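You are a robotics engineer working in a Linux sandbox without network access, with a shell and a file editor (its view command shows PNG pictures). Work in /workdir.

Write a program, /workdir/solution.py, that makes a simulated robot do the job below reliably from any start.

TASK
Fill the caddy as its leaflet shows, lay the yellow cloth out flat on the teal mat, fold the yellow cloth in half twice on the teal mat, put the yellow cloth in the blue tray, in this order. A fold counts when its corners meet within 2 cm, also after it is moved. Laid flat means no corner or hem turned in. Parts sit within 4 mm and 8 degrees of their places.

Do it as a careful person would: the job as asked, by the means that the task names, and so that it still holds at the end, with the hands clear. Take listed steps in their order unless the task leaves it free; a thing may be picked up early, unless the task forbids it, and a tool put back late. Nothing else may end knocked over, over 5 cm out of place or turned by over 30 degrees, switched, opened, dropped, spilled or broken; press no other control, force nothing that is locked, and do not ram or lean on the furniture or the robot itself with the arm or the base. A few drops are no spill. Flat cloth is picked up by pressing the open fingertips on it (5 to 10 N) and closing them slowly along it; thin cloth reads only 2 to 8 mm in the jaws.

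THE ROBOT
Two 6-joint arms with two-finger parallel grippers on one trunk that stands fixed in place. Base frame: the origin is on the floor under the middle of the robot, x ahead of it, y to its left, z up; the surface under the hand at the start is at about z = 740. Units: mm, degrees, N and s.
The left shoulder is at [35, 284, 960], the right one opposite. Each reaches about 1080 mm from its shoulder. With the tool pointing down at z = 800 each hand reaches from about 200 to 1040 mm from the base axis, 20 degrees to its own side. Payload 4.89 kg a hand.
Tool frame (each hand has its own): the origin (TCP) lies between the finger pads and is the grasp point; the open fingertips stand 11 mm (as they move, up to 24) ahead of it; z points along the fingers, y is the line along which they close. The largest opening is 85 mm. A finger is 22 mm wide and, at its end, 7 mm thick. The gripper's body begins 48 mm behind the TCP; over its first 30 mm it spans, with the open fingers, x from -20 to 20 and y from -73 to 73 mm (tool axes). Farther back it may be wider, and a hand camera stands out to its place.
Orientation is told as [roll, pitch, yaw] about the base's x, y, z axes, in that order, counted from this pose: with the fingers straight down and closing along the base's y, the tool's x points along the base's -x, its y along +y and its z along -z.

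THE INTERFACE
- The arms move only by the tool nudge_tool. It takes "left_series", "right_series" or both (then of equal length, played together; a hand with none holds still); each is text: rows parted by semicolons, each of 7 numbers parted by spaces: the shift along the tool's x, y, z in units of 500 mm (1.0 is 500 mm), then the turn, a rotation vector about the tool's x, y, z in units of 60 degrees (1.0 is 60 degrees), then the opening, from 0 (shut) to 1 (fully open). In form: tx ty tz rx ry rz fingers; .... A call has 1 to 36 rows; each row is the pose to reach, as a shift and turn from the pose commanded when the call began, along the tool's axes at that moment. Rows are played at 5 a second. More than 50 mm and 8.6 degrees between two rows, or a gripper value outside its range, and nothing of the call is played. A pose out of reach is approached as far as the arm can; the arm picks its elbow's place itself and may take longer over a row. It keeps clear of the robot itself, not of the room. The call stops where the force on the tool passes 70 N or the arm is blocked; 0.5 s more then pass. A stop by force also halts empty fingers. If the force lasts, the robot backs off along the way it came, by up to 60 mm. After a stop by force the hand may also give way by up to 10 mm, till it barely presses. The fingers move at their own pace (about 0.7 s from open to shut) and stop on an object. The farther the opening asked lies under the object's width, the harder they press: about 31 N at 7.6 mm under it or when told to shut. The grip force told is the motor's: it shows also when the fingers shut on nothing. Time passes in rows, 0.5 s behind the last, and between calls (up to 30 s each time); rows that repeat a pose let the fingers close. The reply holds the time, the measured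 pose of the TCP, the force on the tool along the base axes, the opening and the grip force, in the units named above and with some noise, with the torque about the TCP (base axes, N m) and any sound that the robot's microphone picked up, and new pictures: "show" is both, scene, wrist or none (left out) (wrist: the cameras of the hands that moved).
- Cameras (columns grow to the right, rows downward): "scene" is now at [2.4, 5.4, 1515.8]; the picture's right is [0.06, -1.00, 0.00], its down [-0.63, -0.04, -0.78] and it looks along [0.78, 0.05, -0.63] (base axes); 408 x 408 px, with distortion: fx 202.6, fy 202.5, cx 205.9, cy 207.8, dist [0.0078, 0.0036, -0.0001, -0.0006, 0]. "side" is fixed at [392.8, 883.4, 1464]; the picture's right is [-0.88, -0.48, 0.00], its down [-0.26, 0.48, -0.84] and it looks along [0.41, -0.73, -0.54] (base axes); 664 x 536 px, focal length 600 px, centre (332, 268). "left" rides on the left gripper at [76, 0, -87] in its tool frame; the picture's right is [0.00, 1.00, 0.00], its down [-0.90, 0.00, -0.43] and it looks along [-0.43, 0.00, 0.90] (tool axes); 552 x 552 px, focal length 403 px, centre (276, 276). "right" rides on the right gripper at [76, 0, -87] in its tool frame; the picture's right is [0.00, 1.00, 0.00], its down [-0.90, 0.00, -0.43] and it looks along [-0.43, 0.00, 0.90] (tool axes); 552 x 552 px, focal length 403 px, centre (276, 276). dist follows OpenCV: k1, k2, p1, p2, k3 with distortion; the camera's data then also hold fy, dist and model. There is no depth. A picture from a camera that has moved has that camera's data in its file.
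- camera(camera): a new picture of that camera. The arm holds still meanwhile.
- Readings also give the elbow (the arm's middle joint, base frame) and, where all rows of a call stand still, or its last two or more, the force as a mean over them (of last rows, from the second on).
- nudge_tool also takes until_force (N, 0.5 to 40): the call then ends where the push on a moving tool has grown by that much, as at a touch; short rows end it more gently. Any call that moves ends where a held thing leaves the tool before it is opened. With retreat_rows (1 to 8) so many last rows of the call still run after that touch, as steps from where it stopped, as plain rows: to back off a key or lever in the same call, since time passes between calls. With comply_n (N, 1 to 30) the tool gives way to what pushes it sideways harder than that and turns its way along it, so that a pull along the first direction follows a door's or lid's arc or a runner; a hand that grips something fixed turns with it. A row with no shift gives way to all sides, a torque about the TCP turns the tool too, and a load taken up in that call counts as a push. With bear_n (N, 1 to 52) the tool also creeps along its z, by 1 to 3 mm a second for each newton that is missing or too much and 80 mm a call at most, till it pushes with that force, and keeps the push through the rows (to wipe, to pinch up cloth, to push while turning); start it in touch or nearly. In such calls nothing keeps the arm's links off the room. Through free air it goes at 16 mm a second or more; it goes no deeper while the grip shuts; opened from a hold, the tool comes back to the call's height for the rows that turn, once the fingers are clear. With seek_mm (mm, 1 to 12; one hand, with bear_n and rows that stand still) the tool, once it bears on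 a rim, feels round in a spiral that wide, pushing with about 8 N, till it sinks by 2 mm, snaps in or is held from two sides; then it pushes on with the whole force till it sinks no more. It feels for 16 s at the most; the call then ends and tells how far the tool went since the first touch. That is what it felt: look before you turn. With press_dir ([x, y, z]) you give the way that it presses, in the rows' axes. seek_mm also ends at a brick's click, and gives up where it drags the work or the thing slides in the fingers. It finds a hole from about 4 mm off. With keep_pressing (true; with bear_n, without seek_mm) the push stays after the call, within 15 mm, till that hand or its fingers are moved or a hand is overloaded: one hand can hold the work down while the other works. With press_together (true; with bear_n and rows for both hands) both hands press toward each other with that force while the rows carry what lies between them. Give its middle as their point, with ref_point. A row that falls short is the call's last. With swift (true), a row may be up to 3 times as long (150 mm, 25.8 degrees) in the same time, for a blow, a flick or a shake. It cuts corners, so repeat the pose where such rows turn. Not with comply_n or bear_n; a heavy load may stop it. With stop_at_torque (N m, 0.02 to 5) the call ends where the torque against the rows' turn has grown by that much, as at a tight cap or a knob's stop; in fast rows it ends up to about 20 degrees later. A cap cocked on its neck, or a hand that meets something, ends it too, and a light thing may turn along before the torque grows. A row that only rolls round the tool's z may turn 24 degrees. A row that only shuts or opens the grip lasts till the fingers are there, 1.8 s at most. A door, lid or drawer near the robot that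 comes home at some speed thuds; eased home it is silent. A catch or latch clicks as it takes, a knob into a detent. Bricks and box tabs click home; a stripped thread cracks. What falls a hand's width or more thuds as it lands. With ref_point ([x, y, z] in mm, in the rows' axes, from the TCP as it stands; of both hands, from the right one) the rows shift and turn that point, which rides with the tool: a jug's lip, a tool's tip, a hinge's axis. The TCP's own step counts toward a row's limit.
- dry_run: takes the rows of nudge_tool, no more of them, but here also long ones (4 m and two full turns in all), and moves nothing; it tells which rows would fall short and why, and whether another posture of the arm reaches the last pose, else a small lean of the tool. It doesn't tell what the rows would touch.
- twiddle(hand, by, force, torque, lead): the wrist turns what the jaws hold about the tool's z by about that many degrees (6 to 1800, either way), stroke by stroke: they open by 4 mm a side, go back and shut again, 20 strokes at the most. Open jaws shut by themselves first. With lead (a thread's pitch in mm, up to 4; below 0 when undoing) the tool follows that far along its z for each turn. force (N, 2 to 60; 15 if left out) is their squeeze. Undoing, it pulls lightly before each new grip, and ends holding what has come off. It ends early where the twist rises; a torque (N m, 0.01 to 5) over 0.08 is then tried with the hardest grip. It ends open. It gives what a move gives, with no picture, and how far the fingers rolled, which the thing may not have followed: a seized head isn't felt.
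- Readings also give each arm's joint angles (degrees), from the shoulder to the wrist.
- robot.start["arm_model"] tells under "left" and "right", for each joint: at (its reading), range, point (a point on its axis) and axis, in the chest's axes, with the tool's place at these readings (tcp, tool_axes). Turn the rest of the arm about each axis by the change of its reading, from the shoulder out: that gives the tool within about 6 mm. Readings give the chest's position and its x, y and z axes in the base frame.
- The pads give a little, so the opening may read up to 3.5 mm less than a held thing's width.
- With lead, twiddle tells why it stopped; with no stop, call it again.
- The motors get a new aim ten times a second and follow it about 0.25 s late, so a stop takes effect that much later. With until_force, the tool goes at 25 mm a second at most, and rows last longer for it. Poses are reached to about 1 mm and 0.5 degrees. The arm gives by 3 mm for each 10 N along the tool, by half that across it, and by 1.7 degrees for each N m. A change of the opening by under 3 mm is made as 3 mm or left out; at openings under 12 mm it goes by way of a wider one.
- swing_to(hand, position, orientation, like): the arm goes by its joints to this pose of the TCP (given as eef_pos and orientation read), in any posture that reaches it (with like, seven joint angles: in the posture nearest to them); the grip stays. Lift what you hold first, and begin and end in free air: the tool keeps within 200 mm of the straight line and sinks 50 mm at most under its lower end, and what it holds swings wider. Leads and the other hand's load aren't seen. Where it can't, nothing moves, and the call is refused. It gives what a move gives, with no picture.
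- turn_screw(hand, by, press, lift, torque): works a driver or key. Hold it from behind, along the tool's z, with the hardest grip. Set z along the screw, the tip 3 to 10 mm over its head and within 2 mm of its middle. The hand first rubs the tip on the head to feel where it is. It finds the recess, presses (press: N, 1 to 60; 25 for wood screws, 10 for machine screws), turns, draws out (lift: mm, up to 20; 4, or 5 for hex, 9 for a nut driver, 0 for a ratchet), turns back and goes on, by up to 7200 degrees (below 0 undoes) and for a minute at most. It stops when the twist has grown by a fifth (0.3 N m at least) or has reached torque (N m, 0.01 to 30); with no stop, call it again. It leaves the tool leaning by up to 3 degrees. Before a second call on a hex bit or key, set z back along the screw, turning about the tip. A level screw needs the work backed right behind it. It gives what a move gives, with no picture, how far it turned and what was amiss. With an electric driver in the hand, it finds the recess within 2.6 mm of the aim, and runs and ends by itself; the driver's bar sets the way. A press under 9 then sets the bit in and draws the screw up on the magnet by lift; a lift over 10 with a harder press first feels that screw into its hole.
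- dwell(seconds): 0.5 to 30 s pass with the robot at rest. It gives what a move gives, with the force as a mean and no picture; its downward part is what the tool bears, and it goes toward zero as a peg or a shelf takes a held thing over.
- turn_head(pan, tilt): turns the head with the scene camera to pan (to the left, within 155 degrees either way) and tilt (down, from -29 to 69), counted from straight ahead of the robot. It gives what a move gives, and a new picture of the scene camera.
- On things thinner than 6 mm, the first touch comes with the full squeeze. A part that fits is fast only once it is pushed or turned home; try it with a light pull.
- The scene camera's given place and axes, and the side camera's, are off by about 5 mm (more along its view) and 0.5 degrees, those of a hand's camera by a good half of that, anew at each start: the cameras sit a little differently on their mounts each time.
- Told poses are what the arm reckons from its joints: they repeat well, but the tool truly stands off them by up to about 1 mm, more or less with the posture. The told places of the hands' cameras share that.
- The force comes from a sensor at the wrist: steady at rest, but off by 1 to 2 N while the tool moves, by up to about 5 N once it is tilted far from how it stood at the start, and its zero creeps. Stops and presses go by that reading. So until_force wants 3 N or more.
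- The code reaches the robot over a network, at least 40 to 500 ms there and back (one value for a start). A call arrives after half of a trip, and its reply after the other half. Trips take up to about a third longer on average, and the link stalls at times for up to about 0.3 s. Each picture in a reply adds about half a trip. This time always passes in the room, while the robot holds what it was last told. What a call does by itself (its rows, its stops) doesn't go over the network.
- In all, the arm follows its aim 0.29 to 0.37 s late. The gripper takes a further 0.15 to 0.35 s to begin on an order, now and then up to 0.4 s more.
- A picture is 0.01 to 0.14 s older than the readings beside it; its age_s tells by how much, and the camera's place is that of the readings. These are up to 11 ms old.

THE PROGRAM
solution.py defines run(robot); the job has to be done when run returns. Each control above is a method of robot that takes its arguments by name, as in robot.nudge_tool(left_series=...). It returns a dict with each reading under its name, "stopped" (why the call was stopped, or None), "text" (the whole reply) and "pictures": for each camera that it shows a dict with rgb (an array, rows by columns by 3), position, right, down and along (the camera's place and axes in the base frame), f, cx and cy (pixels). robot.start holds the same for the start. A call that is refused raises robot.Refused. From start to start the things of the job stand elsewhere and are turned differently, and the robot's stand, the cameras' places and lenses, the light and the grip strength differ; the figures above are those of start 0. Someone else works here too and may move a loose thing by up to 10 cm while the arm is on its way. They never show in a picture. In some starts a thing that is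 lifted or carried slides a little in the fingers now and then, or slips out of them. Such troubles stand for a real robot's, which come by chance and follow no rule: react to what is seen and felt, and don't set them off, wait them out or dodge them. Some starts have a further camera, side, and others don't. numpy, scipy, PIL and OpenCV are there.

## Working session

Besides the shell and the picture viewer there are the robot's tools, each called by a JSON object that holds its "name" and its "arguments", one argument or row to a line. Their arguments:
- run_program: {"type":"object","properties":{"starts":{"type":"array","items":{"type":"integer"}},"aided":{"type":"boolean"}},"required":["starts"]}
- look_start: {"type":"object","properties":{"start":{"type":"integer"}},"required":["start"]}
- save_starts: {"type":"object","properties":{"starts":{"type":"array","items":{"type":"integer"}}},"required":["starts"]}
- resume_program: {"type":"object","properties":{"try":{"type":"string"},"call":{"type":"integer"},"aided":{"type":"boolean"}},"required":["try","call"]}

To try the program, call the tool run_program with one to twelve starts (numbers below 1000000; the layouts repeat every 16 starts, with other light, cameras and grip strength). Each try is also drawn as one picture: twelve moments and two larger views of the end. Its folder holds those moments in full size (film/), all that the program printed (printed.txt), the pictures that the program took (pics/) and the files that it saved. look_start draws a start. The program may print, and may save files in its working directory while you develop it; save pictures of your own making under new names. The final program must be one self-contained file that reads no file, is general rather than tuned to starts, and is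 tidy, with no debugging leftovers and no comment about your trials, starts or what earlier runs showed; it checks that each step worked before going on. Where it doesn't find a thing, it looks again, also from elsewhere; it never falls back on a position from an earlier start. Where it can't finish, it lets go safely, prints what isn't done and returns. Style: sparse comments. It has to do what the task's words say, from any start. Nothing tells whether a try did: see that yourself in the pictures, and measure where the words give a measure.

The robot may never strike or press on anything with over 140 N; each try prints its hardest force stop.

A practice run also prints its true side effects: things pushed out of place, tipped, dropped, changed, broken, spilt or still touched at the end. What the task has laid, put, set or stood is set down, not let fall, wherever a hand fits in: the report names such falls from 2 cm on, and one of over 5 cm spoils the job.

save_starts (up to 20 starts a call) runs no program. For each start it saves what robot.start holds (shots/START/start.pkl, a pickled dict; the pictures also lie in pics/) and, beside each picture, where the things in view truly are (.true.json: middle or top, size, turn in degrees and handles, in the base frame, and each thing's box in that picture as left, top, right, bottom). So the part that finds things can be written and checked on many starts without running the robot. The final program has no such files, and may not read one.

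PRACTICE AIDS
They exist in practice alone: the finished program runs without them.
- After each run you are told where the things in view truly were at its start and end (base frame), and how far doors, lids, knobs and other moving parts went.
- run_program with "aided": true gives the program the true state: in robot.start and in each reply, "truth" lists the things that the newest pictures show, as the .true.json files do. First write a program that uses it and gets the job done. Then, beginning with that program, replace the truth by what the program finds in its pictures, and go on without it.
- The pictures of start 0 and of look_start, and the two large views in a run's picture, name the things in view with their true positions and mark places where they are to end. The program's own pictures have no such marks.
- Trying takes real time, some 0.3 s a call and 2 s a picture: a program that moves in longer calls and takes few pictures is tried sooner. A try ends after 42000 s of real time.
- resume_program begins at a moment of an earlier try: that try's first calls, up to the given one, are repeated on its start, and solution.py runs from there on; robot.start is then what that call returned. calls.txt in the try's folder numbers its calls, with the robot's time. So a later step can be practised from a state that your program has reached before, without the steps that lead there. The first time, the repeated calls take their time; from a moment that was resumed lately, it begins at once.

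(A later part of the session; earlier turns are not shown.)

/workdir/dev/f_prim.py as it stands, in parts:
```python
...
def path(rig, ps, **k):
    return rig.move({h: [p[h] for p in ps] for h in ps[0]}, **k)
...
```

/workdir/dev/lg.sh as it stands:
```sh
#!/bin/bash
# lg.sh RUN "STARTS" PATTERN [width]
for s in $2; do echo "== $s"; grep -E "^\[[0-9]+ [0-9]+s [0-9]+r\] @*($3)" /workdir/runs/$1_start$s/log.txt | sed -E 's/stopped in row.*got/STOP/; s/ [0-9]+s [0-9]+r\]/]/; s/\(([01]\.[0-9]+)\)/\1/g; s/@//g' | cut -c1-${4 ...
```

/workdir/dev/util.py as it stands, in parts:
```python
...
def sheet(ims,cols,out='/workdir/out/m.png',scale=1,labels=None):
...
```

{"name": "run_program", "arguments": {
  "starts": [17,27,28,31,18,21,23,29,22,30,19,26],
  "aided": true
}}

```text
start 17: the program ran to its end; ended at 2320 s after 1043 calls; force stops 0; side effects: pour cloth is still touched; picture: runs/042_start17/film.png
truly, at the start (base frame, mm): pouring caddy middle [867.0, 452.0, 762.0], turned -172.0 degrees; three-well mould middle [768.0, 32.0, 750.0], turned -7.0 degrees; pink silicone cup middle [750.0, 111.0, 773.0], turned 74.0 degrees; pink mica pot middle [704.0, -55.0, 762.0], turned 145.0 degrees; pink stirring rod middle [663.0, 392.0, 800.0], turned -19.0 degrees; white silicone cup middle [860.0, 281.0, 773.0], turned 78.0 degrees; white mica pot middle [760.0, 190.0, 762.0], turned -24.0 degrees; white stirring rod middle [681.0, 445.0, 800.0], turned -19.0 degrees; yellow cloth middle [964.0, -273.0, 759.0], its own corners [[906.0, -261.0, 741.0], [949.0, -367.0, 741.0], [938.0, -366.0, 764.0], [1051.0, -158.0, 741.0]], 28% lying open; teal mat top [820.0, 100.0, 742.0], turned -90.0 degrees; pour tray top [730.0, -235.0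, 744.0], turned -90.0 degrees; rod block middle [672.0, 418.0, 757.0], turned -109.0 degrees; blue tray middle [730.0, -235.0, 751.0], turned -90.0 degrees
truly, at the end (base frame, mm): pouring caddy middle [867.0, 452.0, 762.0], turned -172.0 degrees; three-well mould middle [861.0, 498.0, 760.0], turned -172.0 degrees; pink silicone cup middle [950.0, 420.0, 783.0], turned 91.0 degrees; pink mica pot middle [945.0, 510.0, 772.0], turned -167.0 degrees; pink stirring rod middle [897.0, 405.0, 807.0], turned 19.0 degrees; white silicone cup middle [795.0, 400.0, 783.0], turned 85.0 degrees; white mica pot middle [775.0, 486.0, 772.0], turned 34.0 degrees; white stirring rod middle [849.0, 399.0, 807.0], turned 29.0 degrees; yellow cloth middle [635.0, 89.0, 744.0], its own corners [[706.0, 21.0, 743.0], [708.0, 23.0, 746.0], [710.0, 18.0, 747.0], [700.0, 18.0, 749.0]], 26% lying open; teal mat top [820.0, 100.0, 742.0], turned -90.0 degrees; pour tray top [730.0, -235.0, 744.0], turned -90.0 degrees; rod block middle [672.0, 418.0, 757.0], turned -109.0 degrees; blue tray middle [730.0, -235.0, 751.0], turned -90.0 degrees

start 27: the program ran to its end; ended at 140 s after 60 calls; force stops 0; side effects: none; picture: runs/042_start27/film.png
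truly, at the start (base frame, mm): pouring caddy middle [874.0, 144.0, 762.0], turned 143.0 degrees; three-well mould middle [943.0, -182.0, 750.0], turned -42.0 degrees; pink silicone cup middle [784.0, -338.0, 773.0], turned 67.0 degrees; pink mica pot middle [784.0, -256.0, 762.0], turned 27.0 degrees; pink stirring rod middle [630.0, 22.0, 800.0], turned -5.0 degrees; white silicone cup middle [872.0, -64.0, 773.0], turned 111.0 degrees; white mica pot middle [771.0, -146.0, 762.0], turned 103.0 degrees; white stirring rod middle [635.0, 78.0, 800.0], turned -5.0 degrees; yellow cloth middle [1008.0, -530.0, 767.0], its own corners [[928.0, -543.0, 749.0], [989.0, -647.0, 748.0], [1004.0, -607.0, 780.0], [997.0, -400.0, 741.0]], 21% lying open; teal mat top [820.0, -200.0, 742.0], turned -90.0 degrees; pour tray top [730.0, -535.0, 744.0], turned -90.0 degrees; rod block middle [633.0, 50.0, 757.0], turned -95.0 degrees; blue tray middle [730.0, -535.0, 751.0], turned -90.0 degrees
truly, at the end (base frame, mm): pouring caddy middle [874.0, 144.0, 762.0], turned 143.0 degrees; three-well mould middle [691.0, -209.0, 750.0], turned 0.0 degrees; pink silicone cup middle [784.0, -338.0, 773.0], turned 67.0 degrees; pink mica pot middle [784.0, -256.0, 762.0], turned 27.0 degrees; pink stirring rod middle [630.0, 22.0, 800.0], turned -5.0 degrees; white silicone cup middle [872.0, -64.0, 773.0], turned 111.0 degrees; white mica pot middle [771.0, -146.0, 762.0], turned 103.0 degrees; white stirring rod middle [635.0, 78.0, 800.0], turned -5.0 degrees; yellow cloth middle [1008.0, -530.0, 767.0], its own corners [[928.0, -543.0, 749.0], [989.0, -647.0, 748.0], [1004.0, -607.0, 780.0], [997.0, -400.0, 741.0]], 21% lying open; teal mat top [820.0, -200.0, 742.0], turned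 -90.0 degrees; pour tray top [730.0, -535.0, 744.0], turned -90.0 degrees; blue tray middle [730.0, -535.0, 751.0], turned -90.0 degrees; rod block middle [633.0, 50.0, 757.0], turned -95.0 degrees
Stopped: the purple mould is not in its place. Not done: the purple mould is not in the caddy; the white pot is not in the caddy; the pink pot is not in the caddy; the white cup is not in the caddy; the pink cup is not in the caddy; the white rod is not in the caddy; the pink rod is not in the caddy; the cloth is not laid flat; it is not folded once; it is not folded twice; it is not in the tray

start 28: the program ran to its end; ended at 1728 s after 893 calls; force stops 0; side effects: none; picture: runs/042_start28/film.png
truly, at the start (base frame, mm): pouring caddy middle [889.0, 602.0, 762.0], turned 113.0 degrees; three-well mould middle [864.0, 256.0, 750.0], turned 130.0 degrees; pink silicone cup middle [755.0, 335.0, 773.0], turned -108.0 degrees; pink mica pot middle [757.0, 64.0, 762.0], turned 136.0 degrees; pink stirring rod middle [675.0, 451.0, 800.0], turned -3.0 degrees; white silicone cup middle [638.0, 193.0, 773.0], turned 22.0 degrees; white mica pot middle [764.0, 219.0, 762.0], turned 32.0 degrees; white stirring rod middle [678.0, 507.0, 800.0], turned -3.0 degrees; yellow cloth middle [1006.0, -96.0, 763.0], its own corners [[933.0, -108.0, 741.0], [1002.0, -208.0, 748.0], [972.0, -177.0, 767.0], [1030.0, 46.0, 745.0]], 23% lying open; teal mat top [820.0, 200.0, 742.0], turned -90.0 degrees; pour tray top [730.0, -135.0, 744.0], turned -90.0 degrees; rod block middle [676.0, 479.0, 757.0], turned -93.0 degrees; blue tray middle [730.0, -135.0, 751.0], turned -90.0 degrees
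truly, at the end (base frame, mm): pouring caddy middle [889.0, 602.0, 762.0], turned 113.0 degrees; three-well mould middle [932.0, 621.0, 760.0], turned 113.0 degrees; pink silicone cup middle [881.0, 515.0, 783.0], turned -121.0 degrees; pink mica pot middle [966.0, 542.0, 772.0], turned 129.0 degrees; pink stirring rod middle [853.0, 561.0, 807.0], turned -9.0 degrees; white silicone cup middle [820.0, 657.0, 783.0], turned 94.0 degrees; white mica pot middle [898.0, 699.0, 772.0], turned 125.0 degrees; white stirring rod middle [833.0, 605.0, 807.0], turned -20.0 degrees; yellow cloth middle [728.0, -137.0, 748.0], its own corners [[795.0, -211.0, 747.0], [797.0, -206.0, 747.0], [800.0, -207.0, 749.0], [803.0, -197.0, 753.0]], 26% lying open; teal mat top [820.0, 200.0, 742.0], turned -90.0 degrees; pour tray top [730.0, -135.0, 744.0], turned -90.0 degrees; rod block middle [676.0, 479.0, 757.0], turned -93.0 degrees; blue tray middle [730.0, -135.0, 751.0], turned -90.0 degrees

start 31: the program ran to its end; ended at 1857 s after 826 calls; force stops 0; side effects: none; picture: runs/042_start31/film.png
truly, at the start (base frame, mm): pouring caddy middle [871.0, 593.0, 762.0], turned -161.0 degrees; three-well mould middle [952.0, 239.0, 750.0], turned -116.0 degrees; pink silicone cup middle [835.0, 294.0, 773.0], turned -148.0 degrees; pink mica pot middle [855.0, 54.0, 762.0], turned 171.0 degrees; pink stirring rod middle [637.0, 447.0, 800.0], turned 10.0 degrees; white silicone cup middle [746.0, 198.0, 773.0], turned -65.0 degrees; white mica pot middle [663.0, 286.0, 762.0], turned 60.0 degrees; white stirring rod middle [627.0, 502.0, 800.0], turned 10.0 degrees; yellow cloth middle [981.0, -69.0, 762.0], its own corners [[916.0, -93.0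, 746.0], [994.0, -179.0, 744.0], [926.0, -133.0, 783.0], [1003.0, 41.0, 743.0]], 21% lying open; teal mat top [820.0, 200.0, 742.0], turned -90.0 degrees; pour tray top [730.0, -135.0, 744.0], turned -90.0 degrees; rod block middle [632.0, 475.0, 757.0], turned -80.0 degrees; blue tray middle [730.0, -135.0, 751.0], turned -90.0 degrees
truly, at the end (base frame, mm): pouring caddy middle [871.0, 593.0, 762.0], turned -161.0 degrees; three-well mould middle [855.0, 637.0, 760.0], turned -160.0 degrees; pink silicone cup middle [959.0, 580.0, 783.0], turned -129.0 degrees; pink mica pot middle [936.0, 666.0, 772.0], turned -149.0 degrees; pink stirring rod middle [910.0, 554.0, 807.0], turned 49.0 degrees; white silicone cup middle [811.0, 527.0, 783.0], turned -35.0 degrees; white mica pot middle [773.0, 609.0, 772.0], turned 92.0 degrees; white stirring rod middle [865.0, 537.0, 807.0], turned 69.0 degrees; yellow cloth middle [732.0, -141.0, 747.0], its own corners [[804.0, -214.0, 745.0], [803.0, -209.0, 745.0], [795.0, -218.0, 745.0], [799.0, -210.0, 747.0]], 26% lying open; teal mat top [820.0, 200.0, 742.0], turned -90.0 degrees; pour tray top [730.0, -135.0, 744.0], turned -90.0 degrees; rod block middle [632.0, 475.0, 757.0], turned -80.0 degrees; blue tray middle [730.0, -135.0, 751.0], turned -90.0 degrees

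start 18: the program ran to its end; ended at 1195 s after 645 calls; force stops 0; side effects: none; picture: runs/042_start18/film.png
truly, at the start (base frame, mm): pouring caddy middle [872.0, 392.0, 762.0], turned -68.0 degrees; three-well mould middle [881.0, 78.0, 750.0], turned -19.0 degrees; pink silicone cup middle [729.0, 196.0, 773.0], turned -57.0 degrees; pink mica pot middle [854.0, -30.0, 762.0], turned -94.0 degrees; pink stirring rod middle [669.0, 284.0, 800.0], turned -21.0 degrees; white silicone cup middle [700.0, -109.0, 773.0], turned -5.0 degrees; white mica pot middle [870.0, 175.0, 762.0], turned -87.0 degrees; white stirring rod middle [689.0, 337.0, 800.0], turned -21.0 degrees; yellow cloth middle [958.0, -337.0, 766.0], its own corners [[901.0, -353.0, 746.0], [967.0, -440.0, 749.0], [917.0, -349.0, 783.0], [956.0, -204.0, 741.0]], 22% lying open; teal mat top [820.0, 0.0, 742.0], turned -90.0 degrees; pour tray top [730.0, -335.0, 744.0], turned -90.0 degrees; rod block middle [679.0, 311.0, 757.0], turned -111.0 degrees; blue tray middle [730.0, -335.0, 751.0], turned -90.0 degrees
truly, at the end (base frame, mm): pouring caddy middle [872.0, 392.0, 762.0], turned -68.0 degrees; three-well mould middle [828.0, 375.0, 760.0], turned -68.0 degrees; pink silicone cup middle [881.0, 479.0, 783.0], turned -70.0 degrees; pink mica pot middle [795.0, 455.0, 772.0], turned -116.0 degrees; pink stirring rod middle [909.0, 433.0, 807.0], turned -130.0 degrees; white silicone cup middle [939.0, 335.0, 783.0], turned -3.0 degrees; white mica pot middle [859.0, 294.0, 772.0], turned -116.0 degrees; white stirring rod middle [927.0, 389.0, 807.0], turned -169.0 degrees; yellow cloth middle [736.0, -336.0, 747.0], its own corners [[804.0,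 -408.0, 745.0], [809.0, -404.0, 745.0], [807.0, -406.0, 745.0], [805.0, -406.0, 747.0]], 27% lying open; teal mat top [820.0, 0.0, 742.0], turned -90.0 degrees; pour tray top [730.0, -335.0, 744.0], turned -90.0 degrees; rod block middle [679.0, 311.0, 757.0], turned -111.0 degrees; blue tray middle [730.0, -335.0, 751.0], turned -90.0 degrees

start 21: the program ran to its end; ended at 2109 s after 1043 calls; force stops 0; side effects: none; picture: runs/042_start21/film.png
truly, at the start (base frame, mm): pouring caddy middle [894.0, 521.0, 762.0], turned 104.0 degrees; three-well mould middle [755.0, 160.0, 750.0], turned -10.0 degrees; pink silicone cup middle [707.0, 57.0, 773.0], turned -32.0 degrees; pink mica pot middle [969.0, 168.0, 762.0], turned 134.0 degrees; pink stirring rod middle [652.0, 350.0, 800.0], turned -8.0 degrees; white silicone cup middle [799.0, -57.0, 773.0], turned -155.0 degrees; white mica pot middle [705.0, 236.0, 762.0], turned 54.0 degrees; white stirring rod middle [660.0, 406.0, 800.0], turned -8.0 degrees; yellow cloth middle [975.0, -199.0, 758.0], its own corners [[913.0, -185.0, 741.0], [937.0, -309.0, 741.0], [969.0, -299.0, 741.0], [1067.0, -85.0, 741.0]], 31% lying open; teal mat top [820.0, 100.0, 742.0], turned -90.0 degrees; pour tray top [730.0, -235.0, 744.0], turned -90.0 degrees; rod block middle [656.0, 378.0, 757.0], turned -98.0 degrees; blue tray middle [730.0, -235.0, 751.0], turned -90.0 degrees
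truly, at the end (base frame, mm): pouring caddy middle [894.0, 521.0, 762.0], turned 104.0 degrees; three-well mould middle [940.0, 533.0, 760.0], turned 103.0 degrees; pink silicone cup middle [872.0, 435.0, 783.0], turned -32.0 degrees; pink mica pot middle [960.0, 450.0, 772.0], turned 108.0 degrees; pink stirring rod middle [851.0, 485.0, 807.0], turned -4.0 degrees; white silicone cup middle [835.0, 587.0, 783.0], turned -80.0 degrees; white mica pot middle [918.0, 616.0, 772.0], turned 128.0 degrees; white stirring rod middle [839.0, 532.0, 807.0], turned 6.0 degrees; yellow cloth middle [729.0, -238.0, 747.0], its own corners [[802.0, -305.0, 745.0], [798.0, -306.0, 745.0], [797.0, -311.0, 748.0], [800.0, -307.0, 746.0]], 27% lying open; teal mat top [820.0, 100.0, 742.0], turned -90.0 degrees; pour tray top [730.0, -235.0, 744.0], turned -90.0 degrees; rod block middle [656.0, 378.0, 757.0], turned -98.0 degrees; blue tray middle [730.0, -235.0, 751.0], turned -90.0 degrees

start 23: the program ran to its end; ended at 1669 s after 811 calls; force stops 0; side effects: none; picture: runs/042_start23/film.png
truly, at the start (base frame, mm): pouring caddy middle [879.0, 517.0, 762.0], turned 165.0 degrees; three-well mould middle [808.0, -54.0, 750.0], turned -15.0 degrees; pink silicone cup middle [690.0, 229.0, 773.0], turned 69.0 degrees; pink mica pot middle [920.0, 185.0, 762.0], turned 30.0 degrees; pink stirring rod middle [651.0, 403.0, 800.0], turned -15.0 degrees; white silicone cup middle [761.0, 112.0, 773.0], turned -66.0 degrees; white mica pot middle [865.0, 99.0, 762.0], turned 176.0 degrees; white stirring rod middle [665.0, 457.0, 800.0], turned -15.0 degrees; yellow cloth middle [971.0, -245.0, 762.0], its own corners [[905.0, -247.0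, 753.0], [953.0, -346.0, 748.0], [910.0, -248.0, 756.0], [1039.0, -139.0, 741.0]], 21% lying open; teal mat top [820.0, 100.0, 742.0], turned -90.0 degrees; pour tray top [730.0, -235.0, 744.0], turned -90.0 degrees; rod block middle [658.0, 430.0, 757.0], turned -105.0 degrees; blue tray middle [730.0, -235.0, 751.0], turned -90.0 degrees
truly, at the end (base frame, mm): pouring caddy middle [879.0, 517.0, 762.0], turned 165.0 degrees; three-well mould middle [891.0, 562.0, 760.0], turned 165.0 degrees; pink silicone cup middle [943.0, 457.0, 783.0], turned 85.0 degrees; pink mica pot middle [973.0, 540.0, 772.0], turned 56.0 degrees; pink stirring rod middle [890.0, 462.0, 807.0], turned 1.0 degrees; white silicone cup middle [792.0, 496.0, 783.0], turned -39.0 degrees; white mica pot middle [807.0, 584.0, 772.0], turned -159.0 degrees; white stirring rod middle [843.0, 474.0, 807.0], turned 0.0 degrees; yellow cloth middle [732.0, -237.0, 747.0], its own corners [[799.0, -311.0, 747.0], [797.0, -307.0, 745.0], [801.0, -307.0, 745.0], [804.0, -307.0, 747.0]], 26% lying open; teal mat top [820.0, 100.0, 742.0], turned -90.0 degrees; pour tray top [730.0, -235.0, 744.0], turned -90.0 degrees; rod block middle [658.0, 430.0, 757.0], turned -105.0 degrees; blue tray middle [730.0, -235.0, 751.0], turned -90.0 degrees

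start 29: the program ran to its end; ended at 1853 s after 775 calls; force stops 0; side effects: pour cloth is still touched; picture: runs/042_start29/film.png
truly, at the start (base frame, mm): pouring caddy middle [886.0, 447.0, 762.0], turned -160.0 degrees; three-well mould middle [793.0, -15.0, 750.0], turned 20.0 degrees; pink silicone cup middle [831.0, 171.0, 773.0], turned 139.0 degrees; pink mica pot middle [658.0, 106.0, 762.0], turned -159.0 degrees; pink stirring rod middle [658.0, 333.0, 800.0], turned 21.0 degrees; white silicone cup middle [937.0, 131.0, 773.0], turned -99.0 degrees; white mica pot middle [703.0, 209.0, 762.0], turned -118.0 degrees; white stirring rod middle [637.0, 385.0, 800.0], turned 21.0 degrees; yellow cloth middle [985.0, -227.0, 764.0], its own corners [[918.0, -233.0, 741.0], [997.0, -319.0, 745.0], [968.0, -317.0, 741.0], [972.0, -110.0, 741.0]], 20% lying open; teal mat top [820.0, 100.0, 742.0], turned -90.0 degrees; pour tray top [730.0, -235.0, 744.0], turned -90.0 degrees; rod block middle [648.0, 359.0, 757.0], turned -69.0 degrees; blue tray middle [730.0, -235.0, 751.0], turned -90.0 degrees
truly, at the end (base frame, mm): pouring caddy middle [886.0, 447.0, 762.0], turned -160.0 degrees; three-well mould middle [871.0, 491.0, 760.0], turned -160.0 degrees; pink silicone cup middle [974.0, 434.0, 783.0], turned 164.0 degrees; pink mica pot middle [951.0, 520.0, 772.0], turned -118.0 degrees; pink stirring rod middle [926.0, 408.0, 807.0], turned 82.0 degrees; white silicone cup middle [827.0, 382.0, 783.0], turned -71.0 degrees; white mica pot middle [790.0, 462.0, 772.0], turned -90.0 degrees; white stirring rod middle [881.0, 392.0, 807.0], turned 121.0 degrees; yellow cloth middle [760.0, 94.0, 750.0], its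 own corners [[773.0, 272.0, 806.0], [662.0, 77.0, 751.0], [756.0, -108.0, 747.0], [658.0, 86.0, 746.0]], 31% lying open; teal mat top [820.0, 100.0, 742.0], turned -90.0 degrees; pour tray top [730.0, -235.0, 744.0], turned -90.0 degrees; rod block middle [647.0, 359.0, 757.0], turned -69.0 degrees; caddy leaflet middle [1142.0, 343.0, 873.0], turned -92.0 degrees; blue tray middle [730.0, -235.0, 751.0], turned -90.0 degrees

start 22: the program ran to its end; ended at 160 s after 67 calls; force stops 0; side effects: none; picture: runs/042_start22/film.png
truly, at the start (base frame, mm): pouring caddy middle [906.0, 602.0, 762.0], turned -97.0 degrees; three-well mould middle [874.0, 244.0, 750.0], turned -80.0 degrees; pink silicone cup middle [783.0, 276.0, 773.0], turned 179.0 degrees; pink mica pot middle [906.0, 110.0, 762.0], turned -49.0 degrees; pink stirring rod middle [685.0, 500.0, 800.0], turned -28.0 degrees; white silicone cup middle [688.0, 347.0, 773.0], turned -108.0 degrees; white mica pot middle [723.0, 63.0, 762.0], turned -12.0 degrees; white stirring rod middle [712.0, 550.0, 800.0], turned -28.0 degrees; yellow cloth middle [959.0, -151.0, 762.0], its own corners [[894.0, -136.0, 741.0], [931.0, -242.0, 756.0], [1002.0, -158.0, 767.0], [1000.0, -22.0, 741.0]], 25% lying open; teal mat top [820.0, 200.0, 742.0], turned -90.0 degrees; pour tray top [730.0, -135.0, 744.0], turned -90.0 degrees; rod block middle [698.0, 525.0, 757.0], turned -118.0 degrees; blue tray middle [730.0, -135.0, 751.0], turned -90.0 degrees
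truly, at the end (base frame, mm): pouring caddy middle [906.0, 602.0, 762.0], turned -97.0 degrees; three-well mould middle [862.0, 538.0, 769.0], turned -93.0 degrees; pink silicone cup middle [783.0, 276.0, 773.0], turned 179.0 degrees; pink mica pot middle [906.0, 110.0, 762.0], turned -49.0 degrees; pink stirring rod middle [685.0, 500.0, 800.0], turned -28.0 degrees; white silicone cup middle [688.0, 347.0, 773.0], turned -108.0 degrees; white mica pot middle [723.0, 63.0, 762.0], turned -12.0 degrees; white stirring rod middle [712.0, 550.0, 800.0], turned -28.0 degrees; yellow cloth middle [959.0, -151.0, 762.0], its own corners [[894.0, -136.0, 741.0], [931.0, -242.0, 756.0], [1002.0, -158.0, 767.0], [1000.0, -22.0, 741.0]], 25% lying open; teal mat top [820.0, 200.0, 742.0], turned -90.0 degrees; pour tray top [730.0, -135.0, 744.0], turned -90.0 degrees; rod block middle [698.0, 525.0, 757.0], turned -118.0 degrees; blue tray middle [730.0, -135.0, 751.0], turned -90.0 degrees
Stopped: the purple mould is nowhere to be seen. Not done: the purple mould is not in the caddy; the white pot is not in the caddy; the pink pot is not in the caddy; the white cup is not in the caddy; the pink cup is not in the caddy; the white rod is not in the caddy; the pink rod is not in the caddy; the cloth is not laid flat; it is not folded once; it is not folded twice; it is not in the tray

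start 30: the program ran to its end; ended at 2354 s after 977 calls; force stops 0; side effects: none; picture: runs/042_start30/film.png
truly, at the start (base frame, mm): pouring caddy middle [852.0, 527.0, 762.0], turned -167.0 degrees; three-well mould middle [892.0, 170.0, 750.0], turned 21.0 degrees; pink silicone cup middle [903.0, 333.0, 773.0], turned 5.0 degrees; pink mica pot middle [736.0, 61.0, 762.0], turned -141.0 degrees; pink stirring rod middle [666.0, 520.0, 800.0], turned -9.0 degrees; white silicone cup middle [732.0, 235.0, 773.0], turned -31.0 degrees; white mica pot middle [846.0, 250.0, 762.0], turned 179.0 degrees; white stirring rod middle [674.0, 576.0, 800.0], turned -9.0 degrees; yellow cloth middle [996.0, -112.0, 762.0], its own corners [[936.0, -151.0, 743.0], [1026.0, -217.0, 753.0], [964.0, -186.0, 774.0], [970.0, 19.0, 748.0]], 21% lying open; teal mat top [820.0, 200.0, 742.0], turned -90.0 degrees; pour tray top [730.0, -135.0, 744.0], turned -90.0 degrees; blue tray middle [730.0, -135.0, 751.0], turned -90.0 degrees; rod block middle [670.0, 548.0, 757.0], turned -99.0 degrees
truly, at the end (base frame, mm): pouring caddy middle [852.0, 527.0, 762.0], turned -167.0 degrees; three-well mould middle [842.0, 573.0, 760.0], turned -167.0 degrees; pink silicone cup middle [938.0, 503.0, 783.0], turned 17.0 degrees; pink mica pot middle [925.0, 592.0, 772.0], turned -98.0 degrees; pink stirring rod middle [886.0, 484.0, 807.0], turned 24.0 degrees; white silicone cup middle [785.0, 469.0, 783.0], turned -18.0 degrees; white mica pot middle [758.0, 554.0, 772.0], turned -129.0 degrees; white stirring rod middle [839.0, 473.0, 807.0], turned 33.0 degrees; yellow cloth middle [769.0, 143.0, 743.0], its own corners [[923.0, 4.0, 746.0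], [628.0, -11.0, 741.0], [618.0, 284.0, 745.0], [912.0, 296.0, 744.0]], 98% lying open; teal mat top [820.0, 200.0, 742.0], turned -90.0 degrees; pour tray top [730.0, -135.0, 744.0], turned -90.0 degrees; blue tray middle [730.0, -135.0, 751.0], turned -90.0 degrees; rod block middle [670.0, 548.0, 757.0], turned -99.0 degrees

start 19: the program ran to its end; ended at 2069 s after 1073 calls; force stops 0; side effects: none; picture: runs/042_start19/film.png
truly, at the start (base frame, mm): pouring caddy middle [857.0, 603.0, 762.0], turned 168.0 degrees; three-well mould middle [876.0, 88.0, 750.0], turned -162.0 degrees; pink silicone cup middle [886.0, 303.0, 773.0], turned 136.0 degrees; pink mica pot middle [726.0, 116.0, 762.0], turned -56.0 degrees; pink stirring rod middle [634.0, 433.0, 800.0], turned -1.0 degrees; white silicone cup middle [675.0, 349.0, 773.0], turned -83.0 degrees; white mica pot middle [735.0, 225.0, 762.0], turned 131.0 degrees; white stirring rod middle [635.0, 489.0, 800.0], turned -1.0 degrees; yellow cloth middle [959.0, -214.0, 761.0], its own corners [[880.0, -217.0, 741.0], [910.0, -323.0, 752.0], [971.0, -279.0, 795.0], [999.0, -83.0, 741.0]], 30% lying open; teal mat top [820.0, 150.0, 742.0], turned -90.0 degrees; pour tray top [730.0, -185.0, 744.0], turned -90.0 degrees; rod block middle [634.0, 461.0, 757.0], turned -91.0 degrees; blue tray middle [730.0, -185.0, 751.0], turned -90.0 degrees
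truly, at the end (base frame, mm): pouring caddy middle [857.0, 603.0, 762.0], turned 168.0 degrees; three-well mould middle [866.0, 649.0, 760.0], turned 168.0 degrees; pink silicone cup middle [924.0, 545.0, 783.0], turned 154.0 degrees; pink mica pot middle [950.0, 632.0, 772.0], turned -27.0 degrees; pink stirring rod middle [869.0, 549.0, 807.0], turned 17.0 degrees; white silicone cup middle [772.0, 578.0, 783.0], turned -63.0 degrees; white mica pot middle [782.0, 667.0, 772.0], turned 159.0 degrees; white stirring rod middle [823.0, 560.0, 807.0], turned 8.0 degrees; yellow cloth middle [785.0, 4.0, 748.0], its own corners [[948.0, -21.0, 743.0], [940.0, -37.0, 744.0], [686.0, 107.0, 743.0], [688.0, 111.0, 744.0]], 36% lying open; teal mat top [820.0, 150.0, 742.0], turned -90.0 degrees; pour tray top [730.0, -185.0, 744.0], turned -90.0 degrees; blue tray middle [730.0, -185.0, 751.0], turned -90.0 degrees

start 26: the program ran to its end; ended at 1938 s after 939 calls; force stops 0; side effects: pour cloth is still touched; picture: runs/042_start26/film.png
truly, at the start (base frame, mm): pouring caddy middle [911.0, 379.0, 762.0], turned -98.0 degrees; three-well mould middle [624.0, -85.0, 750.0], turned -128.0 degrees; pink silicone cup middle [897.0, -70.0, 773.0], turned -158.0 degrees; pink mica pot middle [830.0, 149.0, 762.0], turned 12.0 degrees; pink stirring rod middle [684.0, 283.0, 800.0], turned 15.0 degrees; white silicone cup middle [740.0, -137.0, 773.0], turned -103.0 degrees; white mica pot middle [758.0, -47.0, 762.0], turned -63.0 degrees; white stirring rod middle [669.0, 338.0, 800.0], turned 15.0 degrees; yellow cloth middle [938.0, -380.0, 765.0], its own corners [[866.0, -401.0, 742.0], [942.0, -492.0, 746.0], [889.0,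 -453.0, 769.0], [926.0, -274.0, 741.0]], 21% lying open; teal mat top [820.0, 0.0, 742.0], turned -90.0 degrees; pour tray top [730.0, -335.0, 744.0], turned -90.0 degrees; rod block middle [676.0, 311.0, 757.0], turned -75.0 degrees; blue tray middle [730.0, -335.0, 751.0], turned -90.0 degrees
truly, at the end (base frame, mm): pouring caddy middle [911.0, 379.0, 762.0], turned -98.0 degrees; three-well mould middle [865.0, 385.0, 760.0], turned -97.0 degrees; pink silicone cup middle [963.0, 451.0, 783.0], turned -87.0 degrees; pink mica pot middle [876.0, 470.0, 772.0], turned 75.0 degrees; pink stirring rod middle [964.0, 396.0, 807.0], turned 157.0 degrees; white silicone cup middle [943.0, 296.0, 783.0], turned -42.0 degrees; white mica pot middle [853.0, 300.0, 772.0], turned 49.0 degrees; white stirring rod middle [958.0, 349.0, 807.0], turned 138.0 degrees; yellow cloth middle [525.0, 30.0, 968.0], its own corners [[490.0, 141.0, 797.0], [524.0, 95.0, 1079.0], [524.0, -134.0, 1072.0], [524.0, 93.0, 1079.0]], 16% lying open; teal mat top [820.0, 0.0, 742.0], turned -90.0 degrees; pour tray top [730.0, -335.0, 744.0], turned -90.0 degrees; rod block middle [676.0, 311.0, 757.0], turned -75.0 degrees
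```

```bash
cd /workdir; cp solution.py dev/old/sol_042.py; for s in 27 22; do echo == $s; sed -E 's/ [0-9]+s [0-9]+r\]/]/' runs/042_start$s/log.txt | cut -c1-170 | grep -v "^ " | head -32; done
```

```text
== 27
[24] {'left': [0.1, -0.4, 0.1, -1.4, 1.5, -0.5], 'right': [0.2, -0.1, -0.4, -1.3, 1.5, -1.4]} [820.3 -199.6 740.1 -0 0 0 ] [874 144.2 740.1 143 0 0 ] [730 -534.5 740.1 0 
[27] bring purple mould right False 9 318 0 [944.1 -181.9 742.1 317.5] | 
[30] seen [-0.3 -0.4 0 -0.2] | 
[33] gripped 45.6 25.2 None | 
[34] lifted 45.6 24.3 None | 
[36] carried 45.6 24.9 | 
[36] hold 0.78 [-0.4 -0 1.5 0.3 -1.2 -0.2] | 
[38] down [0.5 0.4 2 ] [-0.1 -0.4 1.1] | 
[40] bring purple mould left True 0 180 323 [690.3 -209.6 742.1 0 ] | 
[44] seen [0.8 0.6 0 179.8] | 
[44] bring purple mould left True 0 360 323 [691.2 -208.9 742.1 179.8] | 
[47] seen [-0.9 -0.3 0 -180.1] | 
[47] bring purple mould left True 0 180 323 [690.3 -209.2 742.1 -0.3] | 
[50] seen [0.9 0.3 0 180 ] | 
[50] bring purple mould left True 0 360 323 [691.2 -208.9 742.1 179.7] | 
[53] seen [-0.9 -0.2 0 -179.9] | 
[53] bring purple mould left True 0 180 323 [690.3 -209.1 742.1 -0.2] | 
[56] seen [1.1 0.2 0 180 ] | 
[56] bring purple mould left True 0 360 323 [691.4 -208.9 742.1 179.8] | 
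[59] seen [-1.3 -0.1 0 -180.2] | 
[59] Traceback (most recent call last):
<run_path>.Trouble: the purple mould is not in its place
[60] DONE | 
== 22
[24] {'left': [0.2, 0.1, -0.1, 0.4, 0.4, 3.2], 'right': [-0.1, -0.1, -0.1, -1.8, -2.2, -5.9]} [818.5 200.4 740.6 0.2 0 0 ] [905.8 601.9 740.6 263.5 0 0 ] [728.8 -135.2 74
[31] bring purple mould left True 9 460 444 [873.2 245.2 742.6 280.1] | 
[33] seen [0.6 -1.3 0 0.4] | 
[36] gripped 46.5 15.6 None | 
[37] lifted 46.5 15.5 None | 
[38] stopped stopped in row 18 (left hand): the held thing left the tool; the commanded pose is now the measured one | 
[38] LOST [859.5 607.2 785.8 -96.3 -0.3 0.3] | 
[66] Traceback (most recent call last):
<run_path>.Trouble: the purple mould is nowhere to be seen
[67] DONE | 
```

```bash
cd /workdir && dev/lg.sh 042 "17 28 31 18 21 23 29 30 19 26" 'FLAT|FOLD2|TRAY|SETBACK|FILLED|DONE|LATE|LOST|CADDY' 300 | sed -E 's/\| T.* o=/o=/; s/ \| $//' | cut -c1-110 | awk '/^==/{printf "\n%s ",$0;next}{printf "%s; ",$0}'
```

```text
== 17 [135] FILLED; [149] SETBACK the fingers shut on nothing o=0.29 d=123,25,237,167,116,233; [320] FLAT o=0.99 d=297,297,297,291,417,419; [401] FOLD2 o=0.26 d=5,5,4,5,9,2; [442] TRAY [148.5 148.2] o=0.27 d=1,4,4,7,3,7; [442] SETBACK AGAIN o=0.27 d=1,4,4,7,3,7; [734] SETBACK the cloth does not open out o=0.47 d=227,277,266,259,377,58; [938] FLAT o=0.98 d=294,293,297,289,416,414; [1019] FOLD2 o=0.26 d=4,5,8,8,6,8; [1043] LATE; 
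== 28 [118] FILLED; [273] FLAT o=0.99 d=297,292,294,295,418,415; [354] FOLD2 o=0.27 d=4,8,3,5,4,9; [395] TRAY [146.8 149.1] o=0.26 d=7,5,6,8,6,4; [395] SETBACK AGAIN o=0.26 d=7,5,6,8,6,4; [459] SETBACK row 2 steps farther than a row can; nothing moved o=0.24 d=98,22,66,165,111,83; [765] FLAT o=0.98 d=293,297,286,294,417,410; [848] FOLD2 o=0.26 d=4,5,18,12,7,15; [891] TRAY [149.9 149.4] o=0.26 d=5,4,11,17,7,12; [892] DONE; 
== 31 [118] FILLED; [414] FLAT o=1.0 d=295,293,290,294,419,409; [495] FOLD2 o=0.27 d=7,4,11,9,3,12; [536] TRAY [144.4 149.1] o=0.26 d=4,5,10,10,5,9; [536] SETBACK AGAIN o=0.26 d=4,5,10,10,5,9; [703] FLAT o=0.98 d=293,298,294,293,422,411; [784] FOLD2 o=0.27 d=4,2,5,7,4,4; [825] TRAY [147.2 149.7] o=0.26 d=5,12,9,7,10,5; [826] DONE; 
== 18 [85] LOST [729.1 198.5 766.8 -9.9 -0 -0 ]; [126] FILLED; [255] FLAT o=0.97 d=288,284,295,295,412,410; [336] FOLD2 o=0.26 d=10,2,6,3,8,7; [379] TRAY [148 148.1] o=0.26 d=1,6,8,3,7,4; [379] SETBACK AGAIN o=0.26 d=1,6,8,3,7,4; [520] FLAT o=0.98 d=295,290,295,294,413,417; [601] FOLD2 o=0.27 d=3,7,1,6,5,9; [644] TRAY [147.9 147 ] o=0.27 d=6,3,3,3,4,5; [645] DONE; 
== 21 [118] FILLED; [284] FLAT o=1.0 d=297,298,295,296,419,419; [365] FOLD2 o=0.27 d=5,1,2,2,4,3; [406] TRAY [147.3 147.5] o=0.27 d=3,4,2,4,4,5; [406] SETBACK AGAIN o=0.27 d=3,4,2,4,4,5; [677] SETBACK the cloth does not open out o=0.42 d=280,1,267,65,280,267; [919] FLAT o=0.98 d=294,296,297,292,419,414; [1001] FOLD2 o=0.26 d=4,6,2,4,5,5; [1042] TRAY [148.6 147 ] o=0.27 d=4,6,5,3,8,2; [1043] DONE; 
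== 23 [120] FILLED; [290] FLAT o=0.99 d=298,296,296,291,417,419; [371] FOLD2 o=0.27 d=4,5,3,5,6,3; [412] TRAY [149 150.8] o=0.27 d=1,6,8,5,6,5; [412] SETBACK AGAIN o=0.27 d=1,6,8,5,6,5; [428] SETBACK the fingers shut on nothing o=0.26 d=1,3,4,4,2,5; [688] FLAT o=0.99 d=291,298,292,293,419,412; [769] FOLD2 o=0.26 d=5,7,3,4,6,6; [810] TRAY [147.7 148.5] o=0.26 d=5,4,4,6,5,7; [811] DONE; 
== 29 [124] FILLED; [186] SETBACK the arm falls short o=0.53 d=222,240,143,180,42,365; [459] FLAT o=0.99 d=299,289,299,294,421,414; [540] FOLD2 o=0.26 d=9,8,3,5,3,5; [581] TRAY [158.7 156.3] o=0.28 d=37,33,7,8,7,40; [581] SETBACK the layers have shifted o=0.28 d=37,33,7,8,7,40; [775] LATE; 
== 30 [120] FILLED; [260] FLAT o=0.98 d=292,295,298,296,415,420; [341] FOLD2 o=0.27 d=9,8,5,3,3,7; [382] TRAY [147.8 147.4] o=0.26 d=2,6,9,3,9,4; [382] SETBACK AGAIN o=0.26 d=2,6,9,3,9,4; [443] SETBACK the arm falls short o=0.46 d=163,243,236,184,350,196; [490] SETBACK the cloth has slipped from the fingers o=0.37 d=168,193,209,133,304,171; [556] SETBACK the arm falls short o=0.39 d=216,128,148,203,318,78; [764] SETBACK the cloth has slipped from the fingers o=0.92 d=294,282,286,269,405,385; [798] SETBACK the cloth has slipped from the fingers o=0.85 d=295,251,276,243,380,369; [832] SETBACK the cloth has slipped from the fingers o=0.77 d=294,235,289,230,379,367; [875] SETBACK the cloth has slipped from the fingers o=0.71 d=296,212,291,210,377,326; [977] LATE; 
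== 19 [128] FILLED; [295] FLAT o=0.98 d=297,298,293,298,421,418; [376] FOLD2 o=0.27 d=5,9,13,4,13,4; [417] TRAY [148.2 146.5] o=0.27 d=2,3,2,5,3,4; [417] SETBACK AGAIN o=0.27 d=2,3,2,5,3,4; [432] SETBACK the fingers shut on nothing o=0.26 d=2,3,2,2,3,3; [732] SETBACK the cloth does not open out o=0.48 d=257,23,290,38,273,275; [856] FLAT o=0.98 d=296,292,292,289,410,417; [937] FOLD2 o=0.27 d=6,17,6,9,15,12; [980] TRAY [145.1 169.4] o=0.28 d=30,55,24,31,53,33; [980] SETBACK the layers have shifted o=0.28 d=30,55,24,31,53,33; [1073] LATE; 
== 26 [121] FILLED; [284] FLAT o=0.98 d=295,299,288,296,413,420; [366] FOLD2 o=0.26 d=7,3,5,4,5,5; [407] TRAY [146.3 148.6] o=0.26 d=6,4,4,6,5,8; [407] SETBACK AGAIN o=0.26 d=6,4,4,6,5,8; [461] SETBACK the cloth has slipped from the fingers o=0.21 d=196,221,259,74,241,143; [734] SETBACK the arm falls short o=0.41 d=232,270,269,236,372,4; [754] SETBACK the fingers shut on nothing o=0.41 d=183,270,270,187,389,5; [939] LATE; 
```

```bash
cd /workdir; ls -l --time-style=full-iso runs/042_start{17,19,22,30}/log.txt runs/042_start17/film.png runs/041_start1/log.txt | awk '{print $6,$7,$9}'; tail -qn1 runs/042_start{17,19,30,26}/log.txt | cut -c1-50; cat runs/042_start17/printed.txt | head -5; nproc; uptime
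```

```text
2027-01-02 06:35:23.929032177 runs/041_start1/log.txt
1970-01-01 00:00:00.000000000 runs/042_start17/film.png
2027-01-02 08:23:58.201322564 runs/042_start17/log.txt
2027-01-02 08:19:05.704330924 runs/042_start19/log.txt
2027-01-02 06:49:15.661348498 runs/042_start22/log.txt
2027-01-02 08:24:55.774189984 runs/042_start30/log.txt
[1043 2320s 5831r] LATE | 
[1073 2069s 5558r] LATE | 
[977 2352s 5908r] LATE | 
[939 1938s 5704r] LATE | 
2
 21:12:48 up 1 day,  9:44,  0 users,  load average: 0.00, 0.00, 0.00
```

```bash
cd /workdir && for f in runs/*/log.txt; do grep -H -B6 "LOST" $f | grep -E "bring|LOST|lifted|stopped" | sed -E 's/^runs\/([0-9]+)_start([0-9]+)\/log.txt[-:]/\1:\2 /; s/; the commanded.*//; s/ [0-9]+r\]/]/' | cut -c1-130; done 2>/dev/null | tail -60; echo; for r in runs/*; do grep -l "FILLED\|bring" $r/log.txt 2>/dev/null; done | sed -E 's/.*start([0-9]+).*/\1/' | sort -n | uniq -c | awk '{printf "%s×%s ",$2,$1}'
```

```text
017:2 [68 141s] bring white cup left True 0 330 332 [ 700.4 -108.6  743.2    0. ]
017:2 [74 156s] lifted 46.8 0.0 stopped in row 4 (left hand): the held thing left the tool
017:2 [76 162s] LOST
017:3 [86 178s] LOST
018:2 [68 142s] bring white cup left True 0 330 332 [ 700.8 -108.9  742.9    0. ]
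018:2 [74 156s] lifted 47.9 0.2 stopped in row 4 (left hand): the held thing left the tool
018:2 [74 156s] LOST [ 700.41 -108.12  764.84  -30.     -0.14   -0.04]
018:2 [117 234s] bring pink rod left True 0 0 612 [669.1 285.1 745.9   0. ]
018:2 [123 249s] lifted 0.0 0.0 stopped in row 6 (left hand): the held thing left the tool
018:2 [123 249s] LOST [669.   284.8  785.94   0.    -0.    -0.  ]
018:7 [25 59s] bring purple mould left True 0 346 165 [808.2 -54.7 742.6 345.9]
018:7 [31 71s] lifted 41.1 0.0 None
018:7 [31 71s] LOST [807.79 -52.57 763.91 -14.87   0.     0.  ]
018:8 [25 58s] bring purple mould left True 0 56 25 [798.6 190.  741.8  56.2]
018:8 [31 70s] lifted 41.2 0.1 None
018:8 [31 70s] LOST [797.9  188.99 763.67  57.08  -0.    -0.  ]
034:11 [34 78s] lifted 45.6 25.6 None | 
034:11 [38 86s] LOST [689.9 -209.2 752.6 -0.1 -0.3 0.2] | 
034:6 [92 198s] bring pink cup left True 9 0 404 [782.9 277 741.9 0 ] | 
034:6 [97 210s] gripped 49.5 2.3 stopped in row 4 (left hand): the held thing left the tool
034:6 [98 212s] lifted 48.3 0.1 None | 
034:6 [98 212s] LOST [783.3 277.5 768.1 0 -0 -0.1] | 
035:2 [78 155s] bring white cup left True 0 330 332 [700.6 -109.2 742.8 0 ] | 
035:2 [84 169s] lifted 45.9 1.9 stopped in row 4 (left hand): the held thing left the tool
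035:2 [85 175s] LOST [940.7 336.4 788.4 -28 -0.3 0.1] | 
035:2 [105 213s] bring white cup left True 0 330 332 [702.3 -108.2 742.8 0 ] | 
035:2 [111 225s] lifted 57.7 0.1 stopped in row 4 (left hand): the held thing left the tool
035:2 [111 225s] LOST [700.9 -108.4 768 -30 0 -0 ] | 
035:3 [39 81s] bring purple mould left True 0 378 348 [876.8 87.7 741.6 198.4] | 
035:3 [45 94s] lifted 41.3 0.2 None | 
035:3 [45 94s] LOST [876 89 768 -161.8 -0 0 ] | 
042:18 [79 157s] bring pink cup left True 0 350 342 [728.5 201.7 741.8 0 ] | 
042:18 [85 168s] lifted 48.0 0.4 stopped in row 4 (left hand): the held thing left the tool
042:18 [85 168s] LOST [729.1 198.5 766.8 -9.9 -0 -0 ] | 
042:22 [31 79s] bring purple mould left True 9 460 444 [873.2 245.2 742.6 280.1] | 
042:22 [37 92s] lifted 46.5 15.5 None | 
042:22 [38 97s] stopped stopped in row 18 (left hand): the held thing left the tool
042:22 [38 97s] LOST [859.5 607.2 785.8 -96.3 -0.3 0.3] | 

0×5 1×5 2×5 3×5 4×4 5×4 6×5 7×3 8×4 9×3 10×5 11×5 12×3 13×3 14×4 15×2 17×1 18×1 19×1 21×1 22×1 23×1 26×1 27×1 28×1 29×1 30×1 31×1 
```

```bash
cd /workdir && ls runs/042_start27/pics/*.png | sed 's/.*\///' | tail -12 | tr '\n' ' '; ls runs/042_start22/pics/*.png | sed 's/.*\///' | tail -16 | tr '\n' ' '; python3 - <<'E'
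import sys; sys.path.insert(0,'/workdir/dev')
from util import *
a=sorted(glob.glob('/workdir/runs/042_start27/pics/*.png')); b=sorted(glob.glob('/workdir/runs/042_start22/pics/*.png'))
sheet([a[-7],a[-2],a[-1],b[-14],b[-13],b[-12]],3,scale=.8)
E
```

```text
026_right.png 029_right.png 031_right.png 035_left.png 039_right.png 047_right.png 058_left.png 062_left.png 066_left.png 070_left.png 074_left.png 078_left.png 043_left.png 045_left.png 055_left.png 058_left.png 060_left.png 063_left.png 066_left.png 068_left.png 071_left.png 073_left.png 076_left.png 078_left.png 080_left.png 083_left.png 085_left.png 088_left.png 
```

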